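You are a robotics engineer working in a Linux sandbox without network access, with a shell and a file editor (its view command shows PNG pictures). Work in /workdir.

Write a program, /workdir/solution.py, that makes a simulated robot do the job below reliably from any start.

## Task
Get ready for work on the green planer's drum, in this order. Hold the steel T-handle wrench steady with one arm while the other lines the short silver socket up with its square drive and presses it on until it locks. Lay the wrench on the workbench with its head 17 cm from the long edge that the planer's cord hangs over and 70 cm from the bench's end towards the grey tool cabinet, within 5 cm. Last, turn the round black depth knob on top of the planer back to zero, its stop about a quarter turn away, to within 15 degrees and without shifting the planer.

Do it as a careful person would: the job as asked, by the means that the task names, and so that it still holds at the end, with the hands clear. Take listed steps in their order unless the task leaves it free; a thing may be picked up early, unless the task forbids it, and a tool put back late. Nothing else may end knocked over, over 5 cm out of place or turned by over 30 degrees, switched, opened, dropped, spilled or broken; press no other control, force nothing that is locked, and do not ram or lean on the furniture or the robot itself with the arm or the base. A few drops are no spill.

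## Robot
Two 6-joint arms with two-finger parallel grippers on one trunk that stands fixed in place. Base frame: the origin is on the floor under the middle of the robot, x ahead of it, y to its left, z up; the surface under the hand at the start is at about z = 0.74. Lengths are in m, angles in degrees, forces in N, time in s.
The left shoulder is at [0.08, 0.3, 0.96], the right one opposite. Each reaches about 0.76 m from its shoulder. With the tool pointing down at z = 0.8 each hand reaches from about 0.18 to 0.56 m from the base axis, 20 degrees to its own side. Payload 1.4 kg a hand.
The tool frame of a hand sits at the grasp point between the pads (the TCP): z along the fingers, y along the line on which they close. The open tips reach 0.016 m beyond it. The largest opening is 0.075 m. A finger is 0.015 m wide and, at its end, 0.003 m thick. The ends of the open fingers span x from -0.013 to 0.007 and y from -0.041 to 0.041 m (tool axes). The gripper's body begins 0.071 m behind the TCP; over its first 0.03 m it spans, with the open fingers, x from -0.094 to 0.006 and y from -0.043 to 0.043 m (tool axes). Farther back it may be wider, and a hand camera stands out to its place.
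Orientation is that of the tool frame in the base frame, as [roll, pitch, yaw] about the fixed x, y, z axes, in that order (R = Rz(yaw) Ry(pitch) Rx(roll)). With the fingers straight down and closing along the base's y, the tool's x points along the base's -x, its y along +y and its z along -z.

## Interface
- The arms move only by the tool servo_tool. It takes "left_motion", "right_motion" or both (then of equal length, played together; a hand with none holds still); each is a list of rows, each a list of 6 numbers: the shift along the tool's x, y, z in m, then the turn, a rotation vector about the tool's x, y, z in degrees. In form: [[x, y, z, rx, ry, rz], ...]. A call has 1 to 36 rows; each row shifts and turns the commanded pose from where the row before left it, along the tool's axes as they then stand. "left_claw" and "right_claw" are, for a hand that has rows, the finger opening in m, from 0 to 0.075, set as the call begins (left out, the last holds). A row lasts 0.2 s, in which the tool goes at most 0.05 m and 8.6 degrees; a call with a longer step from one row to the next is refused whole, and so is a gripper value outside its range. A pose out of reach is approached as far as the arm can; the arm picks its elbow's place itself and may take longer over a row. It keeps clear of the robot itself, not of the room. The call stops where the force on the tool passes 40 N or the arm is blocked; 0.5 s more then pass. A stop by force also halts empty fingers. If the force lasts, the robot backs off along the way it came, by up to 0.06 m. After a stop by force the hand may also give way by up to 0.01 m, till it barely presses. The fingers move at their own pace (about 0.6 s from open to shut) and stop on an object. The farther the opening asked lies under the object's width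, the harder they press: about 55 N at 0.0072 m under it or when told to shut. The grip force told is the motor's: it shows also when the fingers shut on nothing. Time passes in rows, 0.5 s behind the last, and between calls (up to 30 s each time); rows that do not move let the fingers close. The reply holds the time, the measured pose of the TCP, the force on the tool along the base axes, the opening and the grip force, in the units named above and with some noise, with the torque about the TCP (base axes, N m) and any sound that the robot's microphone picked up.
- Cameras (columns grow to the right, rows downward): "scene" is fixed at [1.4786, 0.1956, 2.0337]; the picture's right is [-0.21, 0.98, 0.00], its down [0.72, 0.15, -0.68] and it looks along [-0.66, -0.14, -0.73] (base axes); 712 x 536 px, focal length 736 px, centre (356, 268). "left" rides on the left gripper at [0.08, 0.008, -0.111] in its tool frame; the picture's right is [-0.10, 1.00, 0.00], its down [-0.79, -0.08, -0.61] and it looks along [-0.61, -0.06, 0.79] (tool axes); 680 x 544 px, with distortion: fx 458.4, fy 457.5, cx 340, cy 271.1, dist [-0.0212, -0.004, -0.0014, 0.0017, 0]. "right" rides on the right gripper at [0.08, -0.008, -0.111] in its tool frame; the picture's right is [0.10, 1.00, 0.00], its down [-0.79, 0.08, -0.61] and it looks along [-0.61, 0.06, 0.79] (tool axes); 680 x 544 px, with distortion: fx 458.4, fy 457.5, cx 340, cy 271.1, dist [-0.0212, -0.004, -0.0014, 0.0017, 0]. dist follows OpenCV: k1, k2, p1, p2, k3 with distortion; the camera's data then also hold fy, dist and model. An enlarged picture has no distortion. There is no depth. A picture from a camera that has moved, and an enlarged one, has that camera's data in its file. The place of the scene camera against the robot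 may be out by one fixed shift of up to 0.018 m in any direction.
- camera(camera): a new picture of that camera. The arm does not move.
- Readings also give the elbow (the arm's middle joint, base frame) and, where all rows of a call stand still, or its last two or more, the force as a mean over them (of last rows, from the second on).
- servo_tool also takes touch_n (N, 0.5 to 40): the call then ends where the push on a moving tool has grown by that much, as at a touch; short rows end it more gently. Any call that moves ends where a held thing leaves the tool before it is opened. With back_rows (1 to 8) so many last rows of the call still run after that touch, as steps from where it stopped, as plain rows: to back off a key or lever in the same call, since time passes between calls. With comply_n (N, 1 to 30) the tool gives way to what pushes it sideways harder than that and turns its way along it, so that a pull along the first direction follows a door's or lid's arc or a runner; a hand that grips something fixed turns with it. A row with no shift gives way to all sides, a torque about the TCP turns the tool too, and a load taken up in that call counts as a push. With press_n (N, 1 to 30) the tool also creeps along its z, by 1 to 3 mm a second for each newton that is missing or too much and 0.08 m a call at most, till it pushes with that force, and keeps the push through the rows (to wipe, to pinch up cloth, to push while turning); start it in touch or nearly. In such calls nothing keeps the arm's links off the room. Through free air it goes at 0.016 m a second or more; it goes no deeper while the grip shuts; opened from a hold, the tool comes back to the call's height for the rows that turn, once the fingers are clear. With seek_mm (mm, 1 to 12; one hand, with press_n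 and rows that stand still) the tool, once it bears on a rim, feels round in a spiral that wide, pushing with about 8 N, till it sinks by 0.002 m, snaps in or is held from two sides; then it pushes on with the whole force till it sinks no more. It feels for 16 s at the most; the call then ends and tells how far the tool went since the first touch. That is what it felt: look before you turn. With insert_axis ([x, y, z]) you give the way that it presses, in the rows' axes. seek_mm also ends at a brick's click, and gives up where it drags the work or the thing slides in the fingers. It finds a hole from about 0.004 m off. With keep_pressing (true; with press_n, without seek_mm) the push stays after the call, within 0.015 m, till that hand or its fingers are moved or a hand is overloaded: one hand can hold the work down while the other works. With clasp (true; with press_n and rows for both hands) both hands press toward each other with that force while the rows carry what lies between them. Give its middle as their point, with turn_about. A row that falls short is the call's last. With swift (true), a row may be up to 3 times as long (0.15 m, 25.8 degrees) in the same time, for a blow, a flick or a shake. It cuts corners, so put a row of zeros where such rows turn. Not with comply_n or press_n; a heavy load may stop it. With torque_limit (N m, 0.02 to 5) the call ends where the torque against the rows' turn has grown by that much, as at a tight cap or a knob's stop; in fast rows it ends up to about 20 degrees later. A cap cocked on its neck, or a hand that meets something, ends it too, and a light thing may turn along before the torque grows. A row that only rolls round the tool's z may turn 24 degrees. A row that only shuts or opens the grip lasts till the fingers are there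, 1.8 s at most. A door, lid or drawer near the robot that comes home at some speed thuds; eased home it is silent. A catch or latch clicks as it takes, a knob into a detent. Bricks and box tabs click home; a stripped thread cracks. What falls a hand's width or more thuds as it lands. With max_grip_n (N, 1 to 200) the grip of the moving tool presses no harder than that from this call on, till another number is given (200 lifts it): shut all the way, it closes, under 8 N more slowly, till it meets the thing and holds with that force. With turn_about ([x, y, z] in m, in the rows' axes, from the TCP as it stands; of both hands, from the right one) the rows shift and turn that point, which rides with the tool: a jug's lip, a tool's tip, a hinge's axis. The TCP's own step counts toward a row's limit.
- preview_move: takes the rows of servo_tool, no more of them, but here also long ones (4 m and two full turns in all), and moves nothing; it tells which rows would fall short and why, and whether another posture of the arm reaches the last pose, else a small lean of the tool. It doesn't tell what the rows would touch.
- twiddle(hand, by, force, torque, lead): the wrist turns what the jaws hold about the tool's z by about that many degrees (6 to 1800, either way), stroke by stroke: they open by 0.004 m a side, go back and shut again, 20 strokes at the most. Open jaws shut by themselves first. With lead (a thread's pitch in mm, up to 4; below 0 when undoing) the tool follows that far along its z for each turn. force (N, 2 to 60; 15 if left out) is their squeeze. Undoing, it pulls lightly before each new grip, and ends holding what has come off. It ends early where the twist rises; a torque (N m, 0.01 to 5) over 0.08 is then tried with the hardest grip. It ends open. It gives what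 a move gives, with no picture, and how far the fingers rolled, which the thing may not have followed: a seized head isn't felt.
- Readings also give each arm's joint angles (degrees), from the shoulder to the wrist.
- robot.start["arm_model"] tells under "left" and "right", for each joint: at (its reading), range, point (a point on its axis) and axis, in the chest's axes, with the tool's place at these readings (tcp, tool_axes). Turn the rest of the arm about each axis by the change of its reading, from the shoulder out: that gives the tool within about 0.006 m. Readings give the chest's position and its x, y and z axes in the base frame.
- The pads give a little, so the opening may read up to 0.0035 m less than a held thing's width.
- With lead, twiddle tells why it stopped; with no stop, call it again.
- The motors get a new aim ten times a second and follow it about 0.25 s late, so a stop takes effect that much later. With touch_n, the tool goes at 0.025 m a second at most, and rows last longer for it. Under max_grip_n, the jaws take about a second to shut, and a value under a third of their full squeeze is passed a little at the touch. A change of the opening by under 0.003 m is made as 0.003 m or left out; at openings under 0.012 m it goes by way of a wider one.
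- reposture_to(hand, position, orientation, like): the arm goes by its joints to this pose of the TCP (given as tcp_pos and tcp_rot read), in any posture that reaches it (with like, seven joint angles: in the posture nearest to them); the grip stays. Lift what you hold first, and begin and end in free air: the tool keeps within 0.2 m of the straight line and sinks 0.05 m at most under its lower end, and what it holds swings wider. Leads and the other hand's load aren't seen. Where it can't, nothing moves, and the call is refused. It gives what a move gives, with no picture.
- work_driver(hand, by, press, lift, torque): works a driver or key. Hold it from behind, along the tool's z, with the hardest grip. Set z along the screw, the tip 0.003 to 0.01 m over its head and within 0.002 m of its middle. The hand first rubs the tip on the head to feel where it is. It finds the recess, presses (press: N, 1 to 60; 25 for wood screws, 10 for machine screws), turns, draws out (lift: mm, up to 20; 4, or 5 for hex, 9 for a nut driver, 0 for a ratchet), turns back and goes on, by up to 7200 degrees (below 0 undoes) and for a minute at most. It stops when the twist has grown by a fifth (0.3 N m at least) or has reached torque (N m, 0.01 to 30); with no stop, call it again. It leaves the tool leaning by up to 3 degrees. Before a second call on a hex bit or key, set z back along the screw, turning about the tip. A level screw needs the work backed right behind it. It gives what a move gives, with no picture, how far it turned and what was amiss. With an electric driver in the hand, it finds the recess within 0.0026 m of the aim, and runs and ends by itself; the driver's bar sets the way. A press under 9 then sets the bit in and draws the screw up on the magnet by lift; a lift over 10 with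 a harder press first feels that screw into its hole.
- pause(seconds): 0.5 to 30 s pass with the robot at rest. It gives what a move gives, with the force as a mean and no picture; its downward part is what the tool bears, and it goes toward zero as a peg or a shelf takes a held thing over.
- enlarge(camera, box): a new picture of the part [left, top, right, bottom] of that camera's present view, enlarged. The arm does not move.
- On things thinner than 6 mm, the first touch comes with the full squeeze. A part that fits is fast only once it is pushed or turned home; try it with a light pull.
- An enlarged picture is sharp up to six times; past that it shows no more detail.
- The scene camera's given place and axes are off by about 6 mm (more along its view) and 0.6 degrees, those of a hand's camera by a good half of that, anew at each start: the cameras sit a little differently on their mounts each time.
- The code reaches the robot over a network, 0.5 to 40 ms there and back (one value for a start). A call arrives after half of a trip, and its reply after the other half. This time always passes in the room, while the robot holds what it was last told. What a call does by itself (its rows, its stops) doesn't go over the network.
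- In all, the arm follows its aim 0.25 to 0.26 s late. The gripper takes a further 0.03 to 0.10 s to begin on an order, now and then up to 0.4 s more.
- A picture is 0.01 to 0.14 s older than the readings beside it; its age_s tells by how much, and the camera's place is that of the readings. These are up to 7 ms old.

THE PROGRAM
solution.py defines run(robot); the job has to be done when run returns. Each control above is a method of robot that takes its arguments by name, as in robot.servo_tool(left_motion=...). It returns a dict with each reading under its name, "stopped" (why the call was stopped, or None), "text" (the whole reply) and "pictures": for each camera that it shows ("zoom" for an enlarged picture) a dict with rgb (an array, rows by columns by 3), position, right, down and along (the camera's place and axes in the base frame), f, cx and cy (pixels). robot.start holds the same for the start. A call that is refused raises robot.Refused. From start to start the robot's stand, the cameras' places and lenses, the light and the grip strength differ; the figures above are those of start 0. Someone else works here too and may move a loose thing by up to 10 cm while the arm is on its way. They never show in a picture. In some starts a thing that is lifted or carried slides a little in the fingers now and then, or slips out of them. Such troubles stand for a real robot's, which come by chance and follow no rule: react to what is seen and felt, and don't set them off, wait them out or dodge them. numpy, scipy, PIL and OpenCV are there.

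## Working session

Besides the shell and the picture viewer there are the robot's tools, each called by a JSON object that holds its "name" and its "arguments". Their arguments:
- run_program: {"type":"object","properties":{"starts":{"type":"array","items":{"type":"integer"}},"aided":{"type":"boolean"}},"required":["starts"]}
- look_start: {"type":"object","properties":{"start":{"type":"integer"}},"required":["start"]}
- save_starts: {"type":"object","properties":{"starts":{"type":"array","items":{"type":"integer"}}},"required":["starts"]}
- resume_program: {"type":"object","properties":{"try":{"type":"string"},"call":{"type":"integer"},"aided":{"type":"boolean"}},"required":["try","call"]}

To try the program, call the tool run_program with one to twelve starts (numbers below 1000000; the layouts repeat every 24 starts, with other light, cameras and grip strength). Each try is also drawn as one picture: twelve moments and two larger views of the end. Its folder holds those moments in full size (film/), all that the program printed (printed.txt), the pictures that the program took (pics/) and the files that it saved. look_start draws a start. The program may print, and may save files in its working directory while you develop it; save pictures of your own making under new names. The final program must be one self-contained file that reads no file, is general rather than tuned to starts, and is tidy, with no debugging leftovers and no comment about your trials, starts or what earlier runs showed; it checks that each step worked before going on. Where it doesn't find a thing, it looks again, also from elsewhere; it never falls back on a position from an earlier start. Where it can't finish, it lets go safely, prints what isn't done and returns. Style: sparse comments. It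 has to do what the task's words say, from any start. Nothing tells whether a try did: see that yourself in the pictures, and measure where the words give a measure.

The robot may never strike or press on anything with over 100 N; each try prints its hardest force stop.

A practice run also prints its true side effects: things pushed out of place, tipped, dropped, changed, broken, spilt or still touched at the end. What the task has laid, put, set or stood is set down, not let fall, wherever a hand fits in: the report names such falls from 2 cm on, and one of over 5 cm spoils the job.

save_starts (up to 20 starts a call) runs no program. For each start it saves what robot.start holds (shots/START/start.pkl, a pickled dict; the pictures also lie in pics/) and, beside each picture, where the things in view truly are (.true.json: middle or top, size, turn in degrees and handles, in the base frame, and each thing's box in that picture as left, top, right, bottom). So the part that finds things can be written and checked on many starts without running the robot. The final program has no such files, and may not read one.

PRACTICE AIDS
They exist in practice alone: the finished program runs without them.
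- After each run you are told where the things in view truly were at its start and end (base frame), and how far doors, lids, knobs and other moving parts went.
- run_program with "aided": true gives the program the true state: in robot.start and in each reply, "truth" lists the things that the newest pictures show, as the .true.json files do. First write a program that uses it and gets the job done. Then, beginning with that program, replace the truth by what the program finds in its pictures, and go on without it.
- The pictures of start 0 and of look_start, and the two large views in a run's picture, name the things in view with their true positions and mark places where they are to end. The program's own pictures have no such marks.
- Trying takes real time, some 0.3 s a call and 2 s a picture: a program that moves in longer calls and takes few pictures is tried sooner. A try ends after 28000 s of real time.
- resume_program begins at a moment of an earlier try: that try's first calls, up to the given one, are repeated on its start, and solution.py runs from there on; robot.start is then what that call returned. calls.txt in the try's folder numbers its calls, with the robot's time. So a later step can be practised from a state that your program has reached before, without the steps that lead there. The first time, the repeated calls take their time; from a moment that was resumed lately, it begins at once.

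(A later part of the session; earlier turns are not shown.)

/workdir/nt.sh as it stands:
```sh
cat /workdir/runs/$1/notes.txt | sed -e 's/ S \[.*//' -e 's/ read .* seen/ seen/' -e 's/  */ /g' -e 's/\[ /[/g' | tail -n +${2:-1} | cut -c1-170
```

```bash
cd /workdir && cat faults.txt && ls fault_count.txt 2>/dev/null; cat mk.sh; cat final.py; wc -l src/*.py solution.py
```

```text
["after('take_head', 1, lambda j, o: away(j, 'right', 0.38, 0.03, 30, 40))",
 "after('take_head', 1, lambda j, o: away(j, 'right', 0.40, -0.3, 40, -35))"]
cd /workdir; cat src/[a-i]_*.py src/dev_log.py src/${1:-x_main}.py > solution.py; python -m py_compile solution.py
import ast, glob, re, sys
text = "".join(open(f).read() for f in sorted(glob.glob("src/[a-i]_*.py")))
lines = text.split("\n")
def dev(c):
    return isinstance(c, ast.Call) and isinstance(c.func, ast.Attribute) and c.func.attr in ("note", "checkpoint", "probe")
drop = set()
for n in ast.walk(ast.parse(text)):
    if isinstance(n, ast.Expr) and dev(n.value):
        drop |= set(range(n.lineno - 1, n.end_lineno))
    if isinstance(n, ast.Return) and dev(n.value):
        lines[n.lineno - 1] = re.sub(r"return .*", "return", lines[n.lineno - 1])
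out = "\n".join(l for i, l in enumerate(lines) if i not in drop).rstrip("\n") + "\n"
tree = ast.parse(out)
assert not re.search(r"\bnote\(|checkpoint|\btw\(", out)
open(sys.argv[1] if len(sys.argv) > 1 else "solution.py", "w").write(out)
# names that are defined but never used
defs = {n.name for n in ast.walk(tree) if isinstance(n, (ast.FunctionDef, ast.ClassDef))}
defs |= {t.id for n in tree.body if isinstance(n, ast.Assign) for a in n.targets for t in ast.walk(a) if isinstance(t, ast.Name)}
for d in sorted(defs):
    if len(re.findall(r"\b%s\b" % d, out)) < 2 and d not in ("run", "__init__"):
        print("unused", d)
for f in [n for n in ast.walk(tree) if isinstance(n, ast.FunctionDef)]:
    stored = {n.id for n in ast.walk(f) if isinstance(n, ast.Name) and isinstance(n.ctx, ast.Store)} | {a.arg for a in f.args.args}
    loaded = {n.id for n in ast.walk(f) if isinstance(n, ast.Name) and isinstance(n.ctx, ast.Load)}
    for v in stored - loaded - {"_", "self"}:
        print("unused local", f.name, v)
print(len(out.split("\n")), "lines; longest", max(map(len, out.split("\n"))))
   128 src/a_geom.py
   160 src/b_body.py
   294 src/c_vision.py
    64 src/d_shapes.py
   118 src/dev_log.py
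    81 src/e_bench.py
   184 src/f_find.py
   218 src/g_hands.py
   148 src/h_fit.py
   197 src/i_job.py
    17 src/x_exp1.py
    19 src/x_exp2.py
    16 src/x_exp3.py
    16 src/x_exp4.py
    65 src/x_fault.py
    14 src/x_main.py
    13 src/x_res.py
  1657 solution.py
  3409 total
```

```bash
cd /workdir && cat src/x_fault.py && cat src/i_job.py
```

```text
final_run, PlainJob, JOBS = run, Job, []


def run(robot):
    global Job
    def Job(r):
        JOBS.append(PlainJob(Logged(r)))
        return JOBS[-1]
    try:
        final_run(robot)
    finally:
        save(JOBS[-1])


import os
main_run = run
PLAN = eval(open("/workdir/faults.txt").read())


def drop(job, hand):
    job.note("INJECT drop", hand, job.tool(hand)[:3, 3])
    job.robot.servo_tool(**{hand + "_motion": [[0] * 6] * 5, hand + "_claw": 0.06})
    job.robot.servo_tool(**{hand + "_motion": [[0] * 6] * 5, hand + "_claw": 0})
    raise Trouble("injected")


def after(method, count, action):
    plain, calls = getattr(PlainJob, method), []
    def wrapped(self, *a, **k):
        out = plain(self, *a, **k)
        calls.append(1)
        if len(calls) == count:
            return action(self, out)
        return out
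    setattr(PlainJob, method, wrapped)


def away(job, hand, x, y, yaw, tilt):
    p = job.want[hand][:3, 3]
    job.move(hand, shift(x, y, p[2]) @ turn(Z, yaw) @ shift(-p) @ job.want[hand])
    job.move(hand, shift(0, 0, -0.02) @ job.want[hand])
    tipped(job, hand, tilt)


def moved(job, T, x, y):
    job.note("INJECT moved", x, y)
    return shift(x, y, 0) @ T


def tipped(job, hand, degrees, yaw=0):
    p = job.want[hand][:3, 3]
    job.swing(hand, shift(p) @ turn(Z, yaw) @ turn(X, degrees) @ shift(-p) @ job.want[hand])
    drop(job, hand)


def run(robot):
    key = ",".join("%.4f" % v for v in robot.start["left_tcp_pos"] + robot.start["right_tcp_pos"])
    with open("/workdir/fault_count.txt", "a") as f:
        f.write(key + "\n")
    n = open("/workdir/fault_count.txt").read().split().index(key)
    print("FAULT", PLAN[n % len(PLAN)])
    exec(PLAN[n % len(PLAN)])
    main_run(robot)


# ---------------------------------------------------------------- the job

TRIES = 8
FITTING, HANDING = np.array([0.47, 0.04, 0.96]), np.array([0.42, 0.125, 0.96])


class Job(Fitter):
    def __init__(self, robot):
        super().__init__(robot)
        self.locked = self.laid = self.zeroed = False
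        self.first_heading, self.misfits = None, 0

    def get_socket(self):
        """Brings the socket into the left hand; from the right side, or fallen, it is first stood between the arms."""
        S = self.find_socket()
        for _ in range(4):
            if S[2, 2] > 0.7 and S[1, 3] > -0.06:
                return self.take_socket(S, ["left"])
            self.swing("left", shift(-0.05, 0.12, 0.04) @ self.home["left"])
            hand = self.take_socket(S, ["right"] if S[2, 2] > 0.7 else SIDE)
            place = self.stand_socket(hand)
            if self.end is None and hand == "right":
                self.survey()
            self.park(hand)
            S = self.find_socket()
            self.offsets.append((hand, place - S[:3, 3]))
        raise Trouble("the socket does not stay standing")

    def get_wrench(self):
        self.swing("left", shift(0, 0, 0.08) @ self.home["left"])
        if self.end is None:
            self.survey()
        for _ in range(4):
            W = self.find_wrench()
            if hangs(W):
                return self.take_head(W)
            self.rest_wrench(self.take_bar(W, wrench_shape(length=75)))
        raise Trouble("the wrench does not hang with its drive down")

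    def assemble(self):
        if self.holds.get("left") != "socket" or self.misfits > 1:
            self.empty_hands()
            self.misfits = 0
            self.get_socket()
            self.checkpoint("socket")
        if "right" in self.held and not self.by_head("right"):
            self.rest_wrench("right")
        if "right" not in self.held:
            self.get_wrench()
        self.carry_wrench("right", FITTING, 172, 90)
        self.settle("right")
        self.checkpoint("wrench")
        self.misfits += 1
        self.align()
        self.join()
        self.locked, self.misfits = True, 0
        self.checkpoint("fitted")

    def hand_over(self):
        """The left hand leaves the socket and takes the bar, so that the lock bears no weight."""
        grip, W = bar_grip(), self.thing("right") @ self.link
        if "left" in self.held:
            self.claw("left", 0.045)
            self.forget("left")
            self.move("left", shift(0.03 * W[:3, 2]) @ self.want["left"] @ shift(0, 0, -0.04))
            self.trim["left"] = np.zeros(6)
        nearer = shift(HANDING - apply(self.want["right"], self.held["right"][:3, 3]))
        self.swing("left", shift(0.04 * W[:3, 2]) @ nearer @ W @ inv(grip) @ shift(0, 0, -0.075), claw=0.03)
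        self.move("right", nearer @ self.want["right"], pace=0.7)
        W = self.thing("right") @ self.link
        self.move("left", W @ inv(grip) @ shift(0, 0, -0.05))
        shape = in_fingers(fitted_shape(75), self.held["right"], self.width("right"))
        looks = [(reach, back, (3, 3, 3), tilts((0,), (-4, 0, 4), (-4, 0, 4))) for reach, back in ((0.03, 0.02), (0.012, 0))]
        self.grasp("left", "bar", shape, W, lambda U: U @ inv(grip), looks, 0.3, (0.009, 0.015))
        self.hold("left", "wrench", grip)
        self.load["right"] = (0, np.zeros(3))
        self.follow({h: [self.want[h]] * 3 for h in SIDE})
        self.claw("right", 0.036)
        self.forget("right")
        self.move("right", self.want["right"] @ shift(0, 0, -0.07))
        self.park("right")

    def lay_wrench(self):
        if self.by_head("right"):
            self.hand_over()
        W = None if self.held else self.find_fitted()
        for tolerance in (0.025, 0.035, 0.045):
            hand = next(iter(self.held)) if self.held else self.take_bar(W, fitted_shape(75))
            roll = 84 if bar_angles(self.thing(hand))[1] < 180 else 276
            W = bar_pose(self.goal() + self.offset(hand) + 0.022 * Z, 176, roll) @ shift(0, 0, -MIDDLE)
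            self.carry_wrench(hand, W[:3, 3] + 0.045 * Z, 176, roll)
            self.set_down(hand, W @ inv(self.held[hand]), 0.026)
            self.park(hand)
            self.listen()
            if not self.locked:
                raise Trouble("the socket came loose")
            self.laid = True
            W = self.find_fitted()
            miss = np.linalg.norm((apply(W, MIDDLE * Z) - self.goal())[:2])
            self.note("laid", (apply(W, MIDDLE * Z) - self.goal()) * 1000, self.heard)
            self.laid = miss < tolerance
            if self.laid:
                return self.checkpoint("laid")
        raise Trouble("the wrench does not lie in its place")

    def turn_knob(self, place, angle):
        """Turns the knob clockwise in strokes, with a grip light enough to slip at its stop."""
        def tool_for(azimuth, slant, height=0):
            return shift(place + height * Z) @ turn(Z, azimuth) @ turn(Y, 180 - slant) @ inv(PAD)

        strokes = int(angle / 52) + 1
        arc = angle / strokes
        first, slant = easiest([(a, s) for s in (25, 32, 38, 45) for a in (25, 15, 35)],
                               lambda a, s: ("left", tool_for(a, s), tool_for(a - arc, s)), rise=0.022)
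        self.note("knob grip", first, slant, arc)
        self.swing("left", tool_for(first, slant, 0.035) @ shift(0, 0, -0.04), claw=0.064)
        for stroke in range(strokes):
            for reach, height in ((0.05, 0.022), (0.012, -0.006))[stroke > 0:]:
                place = self.spot("left", knob_shape(), shift(place), reach, 0.3, (3, 3, 0.01), tilts((-3, 3), (-3, 3)))[:3, 3]
                self.move("left", tool_for(first, slant, height))
                self.settle("left")
            self.claw("left", 0, 9)
            self.note("knob width", self.width("left"), tw(inv(self.want["left"]) @ self.tool("left")))
            if not 0.042 < self.width("left") < 0.051:
                raise Trouble("the knob was missed")
            self.follow({"left": [tool_for(first - t * arc, slant, -0.006) for t in eased(int(5 + arc / 3))]})
            self.note("turned", tw(inv(self.want["left"]) @ self.tool("left")), self.reply["left_force"], self.reply["left_ft_torque"], self.heard)
            self.claw("left", 0.064)
            self.move("left", shift(0, 0, 0.028) @ self.want["left"])
            if stroke + 1 < strokes:
                self.follow({"left": [tool_for(first - (1 - t) * arc, slant, 0.022) for t in eased(int(5 + arc / 5))]})
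        self.move("left", shift(0, 0, 0.02) @ self.want["left"] @ shift(0, 0, -0.05))
        self.park("left")

    def zero_knob(self):
        """Turns until the dial no longer follows the hand: then the knob is at its stop."""
        dial = self.find_dial()
        if self.first_heading is None:
            self.first_heading = heading(dial[:3, 0])
        turned = wrap(self.first_heading - heading(dial[:3, 0]))
        for _ in range(4):
            self.turn_knob(dial[:3, 3] + self.offset("left"), max(QUARTER + 6 - turned, 18))
            dial = self.find_dial()
            before, turned = turned, wrap(self.first_heading - heading(dial[:3, 0]))
            if abs(turned - before) < 5 and turned > QUARTER / 2:
                self.zeroed = True
                return
        raise Trouble("the knob did not come to its stop")

    def listen(self):
        """The socket's lock snaps as it takes and pops as it lets go."""
        for sound in re.findall("snap|pop", self.heard)[-1:]:
            self.locked = sound == "snap"

    def regain(self):
        """After a trouble: feels what the hands still hold, and brings them clear of each other and the bench."""
        self.upset = True
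        self.take_in(self.robot.pause(seconds=1.5))
        for hand in [h for h in self.held if self.width(h) < 0.008]:
            self.forget(hand)
        self.listen()
        if self.locked and self.holds == {"left": "socket"}:
            self.hold("left", "wrench", self.held["left"] @ self.seated())
        if len(self.held) == 2 and not self.locked:
            self.move("left", shift(0.05 * self.thing("right")[:3, 2]) @ self.want["left"], pace=0.5)
        for hand in self.free():
            if gap(self.want[hand], self.home[hand])[0] > 0.07 or self.width(hand) < 0.008:
                with suppress(Trouble):
                    self.withdraw(hand, min(max(self.width(hand) + 0.016, 0.03), OPEN))
                self.park(hand)

    def remaining(self):
        steps = ((self.locked, "pressing the socket on", self.assemble), (self.laid, "laying the wrench in its place", self.lay_wrench),
                 (self.zeroed, "turning the depth knob to zero", self.zero_knob))
        return [(name, step) for done, name, step in steps if not done]


def run(robot):
    job = Job(robot)
    setbacks, troubles = 0, (Trouble, robot.Refused, ValueError)
    while job.remaining() and setbacks < TRIES:
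        name, step = job.remaining()[0]
        try:
            step()
        except troubles as trouble:
            print(f"While {name}: {trouble}")
            job.note("TROUBLE", name, trouble)
            setbacks += 1
            with suppress(*troubles):
                job.regain()
    if job.remaining():
        for _ in range(2):
            with suppress(*troubles):
                job.empty_hands()
        print("Not done:", "; ".join(name for name, _ in job.remaining()))
```

```bash
cd /workdir && cat src/g_hands.py src/f_find.py
```

```text
# ---------------------------------------------------------------- taking and putting down

PAD = shift(-0.0045, 0, 0.007)      # the middle of the finger pads, in the tool frame
WEIGHT = {"socket": 0, "wrench": 4.0}


def socket_grip(slant):
    """By the neck, slant degrees off its axis. The steep grips, for a lying socket, stay off the bench."""
    short, height = (0.006, 0.034) if abs(slant) > 50 else (0, 0.039)
    return PAD @ shift(0, 0, short) @ turn(Y, slant) @ turn(X, 180) @ shift(0, 0, -height)


def head_grip(slant):
    return PAD @ turn(Y, slant) @ shift(0, 0, 0.003)


def bar_grip(roll=90, slant=26):
    """From above and beside the head of a wrench on its side, with the drive a little up."""
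    return PAD @ shift(0, 0, 0.001) @ turn(Y, slant) @ turn(X, -94 if roll < 180 else 94) @ shift(0.045, 0, 0)


def in_fingers(shape, grip, width):
    shape.hulls += fingers(inv(grip), width)
    return shape


def room(hand, T, dish=None):
    """The least of what a pose leaves the joints (degrees), and the hand from the robot's beam, bench and dish (mm)."""
    camera, heel, *tips = apply(T, [(0.08, 0, -0.111), (-0.094, 0, -0.071), (0, 0.025, 0), (0, -0.025, 0)])
    gaps = [max(camera[0] - 0.195, camera[2] - 0.86), camera[2] - BENCH - 0.035, heel[2] - BENCH]
    if dish is not None:
        for p, radius, size in ((camera, BAR, 0.035), (heel, BAR, 0), (tips[0], DISH, 0), (tips[1], DISH, 0)):
            gaps.append(max(np.linalg.norm((p - dish)[:2]) - radius, p[2] - RIM - 0.012) - size)
    q, spare = joints_for(hand, T)
    return min(spare, (q[2] - Q_LOW[2]) / 2, min(gaps) / MM)


def easiest(choices, goals, dish=None, rise=0.07):
    """The first choice that leaves enough room, else the one that leaves most. goals gives its hand and tool poses."""
    def least_room(choice):
        hand, *poses = goals(*choice)
        return min(15, *(room(hand, U, dish) for T in poses for U in (T, shift(0, 0, rise) @ T)))

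    best = max(choices, key=least_room)
    if least_room(best) < 0:
        raise Trouble("no grip is in reach")
    return best


class Handler(Finder):
    def __init__(self, robot):
        super().__init__(robot)
        self.holds = {}

    def thing(self, hand):
        return self.tool(hand) @ self.held[hand]

    def by_head(self, hand):
        return self.holds.get(hand) == "wrench" and np.linalg.norm(self.held[hand][:3, 3]) < 0.035

    def hold(self, hand, name, grip):
        self.holds[hand], self.held[hand], self.load[hand] = name, grip, (WEIGHT[name], grip[:3, 3])
        self.doubts.clear()

    def forget(self, hand):
        self.last[self.holds[hand]] = (self.thing(hand)[:3, 3] - self.offset(hand)) * [1, 1, 0] + BENCH * Z
        del self.holds[hand], self.held[hand]
        self.load[hand] = (0, np.zeros(3))

    def grasp(self, hand, name, shape, guess, tool_for, looks, least, widths):
        """Closes in on a thing look by look and grips it; gives where it was. looks: reach, stand-off, spread, turns."""
        for reach, back, spread, turns in looks:
            guess = self.spot(hand, shape, guess, reach, least, spread, turns)
            T = tool_for(guess)
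            self.move(hand, *([T @ shift(0, 0, -0.05)] if reach > 0.03 else []), T @ shift(0, 0, -back))
            if back or T[2, 3] > BENCH + 0.03:
                self.settle(hand)
            else:  # give way where the fingertips have met the bench
                self.move(hand, shift(0, 0, max(self.tool(hand)[2, 3] - T[2, 3], 0)) @ T)
        self.claw(hand, 0)
        self.note(name, "width", self.width(hand), tw(inv(self.want[hand]) @ self.tool(hand)))
        if not widths[0] < self.width(hand) < widths[1]:
            raise Trouble(f"the {name} was missed")
        return guess

    def take_socket(self, S, hands):
        """Takes the socket by its neck, standing or lying; gives the hand."""
        def posed(hand, azimuth, slant):
            p = S[:3, 3] + self.offset(hand)
            return shift(p) @ turn(Z, azimuth + 180) if standing else lying(p, heading(S[:3, 2]), np.sign(slant))

        standing = S[2, 2] > 0.7
        if not standing:
            self.find_dish()
        self.doubts.append(S[:3, 3])
        usual = {"left": ((40, 30), (-55, -35, -75, -10)), "right": ((20, 35, 5), (0, 25, -25, 50))}
        choices = ([(h, a, s) for h in hands for s in usual[h][0] for a in usual[h][1]] if standing else
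                   [(h, 0, s) for s in (-60, 60, 95, -95, 120) for h in hands])
        hand, azimuth, slant = easiest(choices, lambda h, a, s: (h, posed(h, a, s) @ inv(socket_grip(s))), self.dish)
        guess, grip = posed(hand, azimuth, slant), socket_grip(slant)
        self.note("socket grip", hand, azimuth, slant, room(hand, guess @ inv(grip)))
        self.swing(hand, guess @ inv(grip) @ shift(0, 0, -0.065), claw=0.045)
        near, spread = tilts((-3, 3), (-3, 3)), (4, 4, 0.01)
        looks = ([(0.07, 0.012, (1.5, 1.5, 0.01), near)] if standing else
                 [(0.07, 0.035, (8, 5, 0.01), tilts(range(-18, 19, 6), (-4, 4))), (0.02, 0.012, spread, near)])
        seen = self.grasp(hand, "socket", socket_shape(), guess, lambda U: frame(U[:3, 3], U[:3, 2], guess[:3, 0]) @ inv(grip),
                          looks + [(0.012, 0, spread, near)], 0.4 if standing else 0.3, (0.012, 0.017))
        self.offsets.append((hand, seen[:3, 3] - S[:3, 3]))
        self.hold(hand, "socket", grip)
        self.move(hand, shift(0, 0, 0.08) @ self.want[hand])
        return hand

    def take_head(self, W):
        """The right hand takes the wrench off the dish by its head."""
        def tool_for(W, slant, roll, swivel=0):
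            return bar_pose(W[:3, 3], bar_angles(W)[0] + swivel, roll) @ inv(head_grip(slant))

        self.doubts.append(W[:3, 3])
        yaw, roll = bar_angles(W)
        guess = bar_pose(W[:3, 3] + self.offset("right"), yaw, np.clip(roll, 165, 195))
        slant, roll = easiest([(s, r) for s in (25, 35, 45) for r in (180, 172)], lambda s, r: ("right", tool_for(guess, s, r)))
        self.swing("right", tool_for(guess, slant, roll, 35 if yaw % 360 < 165 else 0) @ shift(0, 0, -0.085), claw=0.05)
        looks = [(0.05, 0.015, (6, 6, 4), tilts(range(-14, 15, 7), (0,), (-4, 0, 4))), (0.012, 0, (6, 6, 4), tilts((0,), (0,), (-3, 0, 3)))]
        seen = self.grasp("right", "wrench", wrench_shape(), guess, lambda U: tool_for(U, slant, roll), looks, 0.35, (0.018, 0.024))
        self.offsets.append(("right", seen[:3, 3] - W[:3, 3]))
        self.hold("right", "wrench", head_grip(slant))
        self.move("right", shift(0, 0, 0.07) @ self.want["right"], pace=0.7)

    def take_bar(self, W, shape):
        """Takes a wrench that lies on its side by its bar; gives the hand."""
        def posed(hand, flip):
            return shift(self.offset(hand)) @ W @ turn(Z, flip)

        def tool_for(U, slant):
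            yaw, roll = bar_angles(U)
            return bar_pose(U[:3, 3], yaw, 90 if roll < 180 else 270) @ inv(bar_grip(roll, slant))

        self.doubts.append(W[:3, 3])
        choices = [(h, flip, s) for s in (26, 10) for h in self.free() for flip in (0, 180)]
        hand, flip, slant = easiest(choices, lambda h, flip, s: (h, tool_for(posed(h, flip), s)))
        guess = posed(hand, flip)
        self.note("bar grip", hand, flip, slant)
        self.swing(hand, tool_for(guess, slant) @ shift(0, 0, -0.07), claw=0.03)
        looks = [(reach, back, (5, 3, 3), tilts((-8, 0, 8), (-4, 0, 4))) for reach, back in ((0.05, 0.02), (0.012, 0))]
        seen = self.grasp(hand, "bar", shape, guess, lambda U: tool_for(U, slant), looks, 0.35, (0.009, 0.015))
        self.offsets.append((hand, seen[:3, 3] - W[:3, 3]))
        roll = bar_angles(seen)[1]
        self.hold(hand, "wrench", bar_grip(roll, slant) @ turn(X, roll % 180 - 90))
        self.move(hand, shift(0, 0, 0.08) @ self.want[hand], pace=0.7)
        return hand

    def carry_wrench(self, hand, place, yaw, roll):
        """Keeps the sliding bar level on the way."""
        W = self.want[hand] @ self.held[hand]
        start, end = np.r_[W[:3, 3], bar_angles(W)], np.r_[place, yaw, roll]
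        start[3] = yaw + wrap(start[3] - yaw)
        lean = inv(bar_pose(start[:3], *start[3:])) @ W
        steps = [(start + t * (end - start), t) for t in eased(rows_for(W, bar_pose(place, yaw, roll), 0.7))]
        path = [bar_pose(s[:3], *s[3:]) @ blend(lean, np.eye(4), t) @ inv(self.held[hand]) for s, t in steps]
        self.note("carry margin", min(room(hand, T) for T in path))
        self.follow({hand: path})

    def set_down(self, hand, T, width):
        """Lowers what the hand holds to about tool pose T, lets go and withdraws."""
        self.move(hand, shift(0, 0, 0.02) @ T, pace=0.7)
        self.settle(hand)
        self.lower(hand, T)
        self.note("down", self.thing(hand)[:3, 3], self.want[hand][2, 3] - self.tool(hand)[2, 3])
        self.load[hand] = (0, np.zeros(3))
        self.move(hand, shift(0, 0, self.tool(hand)[2, 3] - self.want[hand][2, 3] - 0.001) @ self.want[hand])
        self.withdraw(hand, width)

    def withdraw(self, hand, width):
        self.claw(hand, width)
        if hand in self.held:
            self.forget(hand)
        self.move(hand, shift(0, 0, 0.03) @ self.want[hand] @ shift(0, 0, -0.06))
        self.trim[hand] = np.zeros(6)

    def stand_socket(self, hand):
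        """Stands the socket between the arms; one that is held askew is laid there for a better grip. Gives the place."""
        def tool_for(azimuth):
            if abs(slant) > 80:
                return lying(place + LYING * Z, azimuth, np.sign(slant)) @ inv(self.held[hand])
            return shift(place) @ turn(Z, azimuth + 180) @ turn(Y, np.clip(slant, -46, 46) - slant) @ inv(self.held[hand])

        place = apply(self.edge, [0.16, 0.05, 0]) + self.offset(hand)
        slant = np.arctan2(-self.held[hand][0, 2], -self.held[hand][2, 2]) / RAD
        handiest = 120 if abs(slant) > 80 else {"left": -75, "right": 60}[hand]
        azimuths = sorted(range(-180, 180, 15), key=lambda a: abs(wrap(a - handiest)))
        T = tool_for(*easiest([(a,) for a in azimuths], lambda a: (hand, tool_for(a)), self.dish))
        self.note("stand", hand, slant, tw(T), room(hand, T))
        self.swing(hand, shift(0, 0, 0.09) @ T)
        self.set_down(hand, T, 0.045)
        return place

    def rest_wrench(self, hand):
        """Lays the wrench across the dish, with its drive turned down as far as the grip allows."""
        self.find_dish()
        place, roll = self.dish + self.offset(hand) + 0.014 * Z, bar_angles(self.want[hand] @ self.held[hand])[1]
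        roll = 180 if self.by_head(hand) else np.clip(180, roll - 45, roll + 45)
        yaw, = easiest([(a + flip,) for a in (135, 150, 165, 180, 200) for flip in (0, 180)],
                       lambda yaw: (hand, bar_pose(place, yaw, roll) @ inv(self.held[hand])))
        self.carry_wrench(hand, place + 0.06 * Z, yaw, roll)
        self.set_down(hand, bar_pose(place, yaw, roll) @ inv(self.held[hand]), self.width(hand) + 0.02)
        self.park(hand)

    def empty_hands(self):
        if len(self.held) == 2:
            self.swing("left", shift(0, 0, 0.08) @ self.home["left"])
        for hand in ("right", "left"):
            if self.holds.get(hand) == "wrench":
                self.rest_wrench(hand)
            elif hand in self.holds:
                self.stand_socket(hand)
                self.park(hand)


# ---------------------------------------------------------------- finding things

def bar_pose(place, yaw, roll):
    """A wrench with a level bar. At roll 180 its drive hangs down; at 90 and 270 it lies on its side."""
    return shift(place) @ turn(Z, yaw) @ turn(X, roll)


def bar_angles(W):
    yaw = heading(W[:3, 0])
    return yaw, np.arctan2(-W[:3, 2] @ level(yaw + 90), W[2, 2]) / RAD % 360


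def hangs(W):
    return W[2, 2] < -0.83


def lying(place, azimuth, up=1):
    """A socket on its side, with its hex end towards the azimuth and down on the bench."""
    return frame(place, level(azimuth) - 0.125 * Z, up * Z)


def bench_grid(z, pitch):
    return [np.array([x, y, z]) for x in np.arange(0.2 + pitch / 2, 0.8, pitch) for y in np.arange(-0.65 + pitch / 2, 0.65, pitch)]


def sweep(view, shape, z, turns=(np.eye(4),), spacing=3, count=3, coarseness=0.115):
    """The best matches of a shape anywhere on the level z that the view shows."""
    pitch = coarseness * (view.T[2, 3] - BENCH)
    places = [p for p in bench_grid(z, pitch) if view.holds(view.project(p), -pitch / 2 * view.f / np.linalg.norm(p - view.T[:3, 3]))]
    return scan(view, shape, [shift(p) @ T for p in places for T in turns], 0.73 * pitch, 1, spacing, count, True)


def match_wrench(view, shape_of, z, rolls):
    """Looks for the head with stubs of its bar, then tries the whole bar."""
    found, whole = [], shape_of(length=100)
    turns = [bar_pose(0 * Z, yaw, roll) for yaw in range(90, 270, 10) for roll in rolls]
    for head, W in sweep(view, shape_of(length=28), z, turns, coarseness=0.155):
        yaw, roll = bar_angles(W)
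        poses = [bar_pose(W[:3, 3], yaw + a, roll + b) for a in range(-10, 11) for b in (-10, 0, 10)]
        for bar, W in scan(view, whole, poses, 0.003, 1, 3, 1, True):
            found.append(((head + bar + refine(view, whole, W, W, [0.003] * 3 + [6, 1, 2], 4, (2, 1)).score) / 3, W))
    return found


class Finder(Body):
    """Places are given in the scene camera's reckoning; each arm's own differs from it by an offset."""

    def __init__(self, robot):
        super().__init__(robot)
        self.offsets, self.doubts, self.last, self.upset = [(None, np.zeros(3))], [], {}, False
        self.edge, self.end, self.dish = long_edge(self.views["scene"]), None, None

    def offset(self, hand):
        common = np.median([o for _, o in self.offsets], 0)
        own = [o for h, o in self.offsets if h == hand and np.linalg.norm((o - common)[:2]) < 0.03]
        return (own[-1] if own else common) * [1, 1, 0]

    def scene(self):
        return View(self.robot.camera(camera="scene")["pictures"]["scene"])

    def close_view(self, hand, points, margin):
        view = self.look(hand, points, margin)
        view.covers += fingers(self.tool(hand), self.width(hand))
        return view

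    def view_from(self, hand, T):
        self.swing(hand, T, claw=OPEN)
        view = self.look(hand, [T[:3, 3]], 1)
        view.T = shift(-self.offset(hand)) @ view.T
        return view

    def tiles(self, hints):
        """Enlarged scene views around the hints, then all over the bench, without repeats."""
        views = []
        for p in list(hints) + bench_grid(BENCH, 0.25):
            if self.views["scene"].holds(self.views["scene"].project(p)) and not any(v.holds(v.project(p), 90) for v in views):
                views.append(self.look("scene", [p], 0.18))
                yield views[-1]

    def outlooks(self):
        """Views of the bench from the robot's side, through the free hands' cameras, unless a held thing is in the way."""
        for hand in self.free() if all(abs(self.want[h][1, 3]) > 0.25 for h in self.held) else ():
            views = [self.view_from(hand, shift(x, y * SIDE[hand], 1.0) @ turn(Y, pitch))
                     for x, y, pitch in ((0.25, 0.35, 185), (0.32, 0.3, 162), (0.32, 0.1, 162), (0.27, 0.1, 185))]
            self.park(hand)
            yield from views

    def hunt(self, name, guess, match, sure):
        """Goes through views, from where the thing last was, till a match is sure or all are seen."""
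        hints, most = ([self.last[name]], 1) if name in self.last else (guess(), 0.1)
        found = [(0, None)]
        for view in chain(self.tiles(hints), self.outlooks()):
            for score, T in match(view):
                far = min((np.linalg.norm((T[:3, 3] - p)[:2]) for p in hints), default=0)
                doubts = sum(np.linalg.norm(T[:3, 3] - p) < 0.03 for p in self.doubts)
                if (inv(self.edge) @ T)[0, 3] > 0:
                    found.append((score - min(1.5 * far ** 2, most) - 0.03 * doubts, T))
            score, T = max(found, key=lambda f: f[0])
            self.note("hunt", name, score, None if T is None else tw(T), view=view)
            if score > sure:
                self.last.setdefault(name, T[:3, 3])
                return T
        if score < 0.75 * sure:
            raise Trouble(f"the {name} was not found")
        return T

    def likely_places(self, shape, z, spacing):
        return [T[:3, 3] for _, T in sweep(self.scene(), shape, z, spacing=spacing, count=4)]

    def changes(self):
        """A map of the scene, from 0 to 1, of where things have come or gone since the start."""
        change = (self.scene().tones - self.views["scene"].tones)[..., 0]
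        change = abs(cv2.GaussianBlur(change, (0, 0), 1) - cv2.GaussianBlur(change, (0, 0), 10))
        return np.minimum(cv2.dilate(cv2.GaussianBlur(change, (0, 0), 4), np.ones((9, 9))) / 10, 1)

    def find_socket(self):
        """After a trouble it may also lie on its side, where the scene has changed."""
        def match(view):
            yield from sweep(view, shape, BENCH)
            for score, S in sweep(view, shape, BENCH + LYING, [lying(0 * Z, a) for a in range(0, 360, 12)], count=6) if self.upset else ():
                fit = refine(view, shape, S, S, [0.003] * 3 + [5, 2, 0.01], 4, (2, 1))
                changed = view.sample(changes, self.views["scene"].project(apply(S, [0.02 * Z])))[0]
                yield (score + fit.score) / 2 - 0.18 + 0.13 * changed, S

        shape, changes = socket_shape(), self.changes() if self.upset else None
        return self.hunt("socket", lambda: self.likely_places(shape, BENCH, 2), match, 0.36)

    def find_wrench(self):
        """It hangs across the dish; after a trouble it may be rolled over, or on the bench."""
        def match(view):
            for score, W in match_wrench(view, wrench_shape, RIM + 0.006, range(90, 271, 30) if self.upset else (160, 180, 200)):
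                if self.upset and np.linalg.norm((W[:3, 3] - self.dish)[:2]) > DISH:
                    W[:3, 3] = view.on_level(view.project(W[:3, 3]), BENCH + (TIP if hangs(W) else RADIUS))
                yield score, W

        if self.upset:
            self.find_dish()
        return self.hunt("wrench", lambda: self.likely_places(dish_shape(), RIM, 4), match, 0.39)

    def find_fitted(self):
        return self.hunt("wrench", lambda: [self.goal()], lambda view: match_wrench(view, fitted_shape, BENCH + RADIUS, (90, 270)), 0.37)

    def find_dish(self):
        shape = dish_shape()
        self.dish = self.hunt("dish", lambda: self.likely_places(shape, RIM, 4), lambda view: sweep(view, shape, RIM), 0.3)[:3, 3]

    def find_dial(self):
        """The depth knob's top, with x at its zero."""
        rough = self.hunt("depth knob", lambda: [planer_place(self.scene())],
                          lambda view: [read_dial(view, shift(view.on_level(view.size / 2, KNOB_TOP)), 0.24)], 2.0)[:3, 3]
        view = self.look("scene", [rough], 0.05)
        score, dial = read_dial(view, shift(rough), 0.02)
        self.note("dial", score, dial[:3, 3], heading(dial[:3, 0]), view=view, fits=[(knob_shape(), dial)])
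        if score < 1.7:
            raise Trouble("the depth knob's dial was not seen")
        return dial

    def survey(self):
        """Finds the bench's end on the right, in the scene or else with the right hand's camera."""
        view = self.scene()
        self.end = bench_end(view, self.edge, -0.48, clear_of_arms(view, self.reply))
        for start, lean in ((-0.5, 0), (-0.68, -25)):
            if self.end is None:
                view = self.view_from("right", shift(apply(self.edge, [0.04, -0.62, 0.14]) + self.offset("right")) @ turn(X, lean) @ turn(Y, 180))
                self.end = bench_end(view, self.edge, start, np.ones(view.rgb.shape[:2], np.uint8))
                self.note("hand end", self.end, view=view)
        self.note("bench", self.edge[:3, 3], heading(self.edge[:3, 0]), self.end)
        if self.end is None:
            raise Trouble("the bench's end was not found")

    def goal(self):
        return apply(self.edge, [FROM_EDGE, self.end + FROM_END, 0])

    def spot(self, hand, shape, guess, reach, least, spread, turns):
        """Where a thing lies as the hand's camera sees it. spread: how far it may be turned about its axes."""
        view = self.close_view(hand, apply(guess, [(0, 0, 0.02)]), reach + 0.03)
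        depth = min(reach, 0.02) / np.linalg.norm(guess[:3, 3] - view.T[:3, 3])
        fit = search(view, shape, guess, reach, (0.008, 0.008, 0.008, *spread), turns, (1 - depth, 1, 1 + depth))
        self.note("spot", hand, fit.score, tw(inv(guess) @ fit.T), view=view, fits=[(shape, fit.T)])
        if fit.score < least:
            raise Trouble("the hand's camera does not see what it is to take")
        return fit.T
```

{"name": "run_program", "arguments": {"starts": [0,1], "aided": true}}

```text
start 0: the program ran to its end; ended at 537 s after 193 calls; force stops 0; side effects: none; picture: runs/043_start0/film.png
truly, at the start (base frame, m): sliding t-handle middle [0.543, -0.157, 0.781], turned -45.0 degrees; workbench middle top [0.55, 0.03, 0.74], turned -90.0 degrees; planer depth knob middle [0.633, 0.222, 0.814], turned to 90.0 degrees (shut 0.0, open 240.0); ten millimetre socket middle [0.47, -0.3, 0.762], turned -90.0 degrees; try square middle [0.381, 0.384, 0.744], turned 48.0 degrees; t-handle bar middle [0.543, -0.154, 0.788], slid to -0.0 (shut 0.115, open -0.111); steel parts dish middle [0.55, -0.15, 0.761], turned -90.0 degrees; electric planer middle [0.624, 0.358, 0.813], turned -89.0 degrees; planer front shoe middle [0.633, 0.228, 0.744], slid to 0.0007 (shut 0.0, open 0.002); wax tin lid middle [0.55, -0.65, 0.767], turned -90.0 degrees; wax tin middle [0.55, -0.65, 0.755], turned -90.0 degrees; clamp bolt middle [0.698, 0.049, 0.745], turned -64.0 degrees
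truly, at the end (base frame, m): sliding t-handle middle [0.421, -0.016, 0.751], turned -6.0 degrees; workbench middle top [0.55, 0.03, 0.74], turned -90.0 degrees; planer depth knob middle [0.634, 0.221, 0.814], turned to 0.0 degrees (shut 0.0, open 240.0); try square middle [0.384, 0.386, 0.744], turned 48.0 degrees; steel parts dish middle [0.55, -0.151, 0.761], turned -91.0 degrees; electric planer middle [0.624, 0.358, 0.813], turned -88.0 degrees; planer front shoe middle [0.634, 0.227, 0.744], slid to 0.0 (shut 0.0, open 0.002); t-handle bar middle [0.418, -0.023, 0.751], slid to -0.0002 (shut 0.115, open -0.111); ten millimetre socket middle [0.424, 0.014, 0.751], turned -6.0 degrees; wax tin lid middle [0.55, -0.65, 0.767], turned -90.0 degrees; wax tin middle [0.55, -0.65, 0.755], turned -90.0 degrees
truly, parts that move: planer depth knob turns from 0 (shut) to 240 (open) degrees: 90 at the start, -0 to 90 on the way, 0 at the end; t-handle bar slides from 115 (shut) to -111 (open) mm: -0 at the start, -0.2 to 0.1 on the way, -0.2 at the end; planer front shoe slides from 0 (shut) to 2 (open) mm: 0.7 at the start, 0 to 0.7 on the way, 0 at the end; planer drum turns from 0 (shut) to 360 (open) degrees: 3.3 at the start, 3.3 to 5.3 on the way, 5.3 at the end
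FAULT after('take_head', 1, lambda j, o: away(j, 'right', 0.40, -0.3, 40, -35))
While pressing the socket on: injected
While laying the wrench in its place: a pose is out of reach

start 1: the program ran to its end; ended at 453 s after 195 calls; force stops 0; side effects: none; picture: runs/043_start1/film.png
truly, at the start (base frame, m): sliding t-handle middle [0.543, -0.107, 0.781], turned -45.0 degrees; workbench middle top [0.55, 0.08, 0.74], turned -90.0 degrees; planer depth knob middle [0.631, 0.272, 0.814], turned to 90.0 degrees (shut 0.0, open 240.0); ten millimetre socket middle [0.47, -0.25, 0.762], turned -90.0 degrees; try square middle [0.381, 0.434, 0.744], turned 48.0 degrees; t-handle bar middle [0.543, -0.104, 0.788], slid to -0.0 (shut 0.115, open -0.111); planer front shoe middle [0.631, 0.278, 0.744], slid to 0.0007 (shut 0.0, open 0.002); electric planer middle [0.625, 0.409, 0.813], turned -90.0 degrees; steel parts dish middle [0.55, -0.1, 0.761], turned -90.0 degrees; wax tin lid middle [0.55, -0.6, 0.767], turned -90.0 degrees; wax tin middle [0.55, -0.6, 0.755], turned -90.0 degrees; clamp bolt middle [0.698, 0.099, 0.745], turned -64.0 degrees
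truly, at the end (base frame, m): sliding t-handle middle [0.42, 0.028, 0.751], turned -6.0 degrees; workbench middle top [0.55, 0.08, 0.74], turned -90.0 degrees; planer depth knob middle [0.63, 0.272, 0.814], turned to 0.0 degrees (shut 0.0, open 240.0); try square middle [0.383, 0.436, 0.744], turned 48.0 degrees; second clamp plate middle [0.63, 0.334, 0.785], turned 90.0 degrees; ten millimetre socket middle [0.423, 0.058, 0.751], turned -6.0 degrees; planer drum middle [0.63, 0.34, 0.765], turned to 3.9 degrees (shut 0.0, open 360.0); electric planer middle [0.624, 0.409, 0.813], turned -90.0 degrees; steel parts dish middle [0.55, -0.1, 0.761], turned -90.0 degrees; planer front shoe middle [0.63, 0.278, 0.744], slid to 0.0 (shut 0.0, open 0.002); t-handle bar middle [0.421, 0.021, 0.751], slid to 0.0037 (shut 0.115, open -0.111); wax tin lid middle [0.55, -0.6, 0.767], turned -90.0 degrees; wax tin middle [0.55, -0.6, 0.755], turned -90.0 degrees; clamp bolt middle [0.698, 0.099, 0.745], turned -64.0 degrees
truly, parts that move: planer depth knob turns from 0 (shut) to 240 (open) degrees: 90 at the start, -0 to 90 on the way, 0 at the end; t-handle bar slides from 115 (shut) to -111 (open) mm: -0 at the start, -0 to 4.1 on the way, 3.7 at the end; planer front shoe slides from 0 (shut) to 2 (open) mm: 0.7 at the start, 0 to 0.7 on the way, 0 at the end; planer drum turns from 0 (shut) to 360 (open) degrees: 3.5 at the start, 3.5 to 3.9 on the way, 3.9 at the end
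FAULT after('take_head', 1, lambda j, o: away(j, 'right', 0.38, 0.03, 30, 40))
While pressing the socket on: injected
```

```bash
cd /workdir && cat nt2.sh; sh nt2.sh 043_start0 200 220 | tail -60
```

```text
sh /workdir/nt.sh $1 | sed -n '/INJECT/,$p' | awk '{k=$3 $4 $5 $6 $7; if ($3=="hunt") {if (k!=p) print; p=k} else {print; p=""}}' | grep -v -e steer -e seen -e sight -e peek -e "carry margin" | cut -c1-${3:-105} | head -${2:-20}
 44 93.3 INJECT drop right [0.401 -0.297 0.848]
 46 93.3 TROUBLE pressing the socket on injected
 53 108.2 hunt dish 0.55 [551.9 -143.7 782. 0. 0. 0. ]
 54 108.2 hunt wrench 0.42 [414.7 -298.8 750.8 1.1 -126.8 -126.8]
 54 108.2 bar grip right 0 26
 56 128.9 spot right 0.51 [0.5 3.2 -2.3 -1. -1.5 -1. ]
 58 132.5 spot right 0.53 [2.8 -1.2 -1. 0.5 -0.3 -3.6]
 61 138.5 bar width 0.0118 [-0.6 -0.5 -1.5 -0.3 0.1 0.1]
 63 141.1 hunt dish 0.54 [551.9 -143.7 782. 0. 0. 0. ]
 71 159.2 down [0.551 -0.152 0.805] -0.009477
 76 169.3 hunt dish 0.52 [552.1 -144.3 782. 0. 0. 0. ]
 77 169.3 hunt wrench 0.37 [551.2 -158.6 788. -45.8 170.8 -14.9]
 79 169.3 hunt wrench 0.38 [551.3 -158.2 788. -42.8 171.7 -15. ]
 94 291.1 hunt wrench 0.45 [572.2 -154.6 788. -44.6 166.5 -29.4]
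 96 324.4 spot right 0.55 [13.2 6.6 -7.7 0.3 -3.2 -1.4]
 98 328.5 spot right 0.56 [2.2 1.4 0.3 0. -0. 0. ]
100 332.8 wrench width 0.0208 [-0.5 -0.3 0.5 -0.2 -0.1 -0.1]
104 346.1 CHECKPOINT wrench
120 382.2 caught (1 -1) [-0.209 -0.266 -18.262 1.587 -1.106 0.397]
124 390.0 CHECKPOINT fitted
125 392.1 TROUBLE laying the wrench in its place a pose is out of reach
132 409.0 spot left 0.44 [-8.9 -3.1 -4.2 2.7 1.7 1.6]
134 412.1 spot left 0.47 [1.2 0.2 2.2 0.7 0.3 -0.3]
136 416.7 bar width 0.0118 [0.5 0.2 -1.1 -0.1 -0. -0.4]
147 442.9 down [0.421 -0.033 0.764] -0.01092
152 453.0 hunt wrench 0.41 [421.5 -19.3 750.8 5.4 124.7 124.7]
152 453.0 laid [-0.664 0.314 10.8 ] snap
152 453.0 CHECKPOINT laid
154 453.0 hunt depth knob 2.30 [631. 225.5 836. 0. 0. 180. ]
155 453.0 dial 2.29 [0.631 0.226 0.836] -176.00
155 453.0 knob grip 15 32 48.00
157 462.5 spot left 0.45 [6.9 3.1 4.4 -1.3 -3. -0. ]
162 471.0 spot left 0.48 [-3.3 1.8 0.7 -1.6 -2. -0. ]
166 479.7 knob width 0.0499 [1.5 0.9 4.1 -0.1 -0.3 -0. ]
167 484.8 turned [3. 2. 2.3 -0.7 0.3 -0.5] [3.4, -0.7, 0.5] [0.0, 0.01, 0.09] snapclick
171 492.2 spot left 0.48 [0.2 -1. -0.3 -1.5 -2.1 0. ]
173 497.4 knob width 0.0484 [2.3 0.1 1.4 -0.4 -0.3 -0.2]
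174 502.6 turned [3.8 2. 0.3 -1.3 0.6 -2.3] [-11.6, 0.0, -1.1] [0.01, -0.04, 0.44] snapclickclick
179 512.1 hunt depth knob 2.35 [630.7 225.4 836. 0. 0. 94. ]
180 512.1 dial 2.35 [0.631 0.225 0.836] 94.00
180 512.1 knob grip 15 32 18.00
182 516.0 spot left 0.44 [7.4 3.6 4.2 -1.4 -2.9 -0. ]
184 518.7 spot left 0.48 [-3.3 2.5 0.4 -1.6 -2. 0. ]
186 523.9 knob width 0.0496 [0.3 0.1 -1.3 0.2 -0.2 0. ]
187 527.0 turned [-0. -0.1 -0.8 -0.4 -0.5 -2.4] [7.0, -2.6, 0.9] [-0.2, -0.09, 0.42] snapclickclick
192 536.5 hunt depth knob 2.30 [630.7 225.4 836. 0. 0. 94. ]
193 536.5 dial 2.33 [0.631 0.225 0.836] 94.00
```

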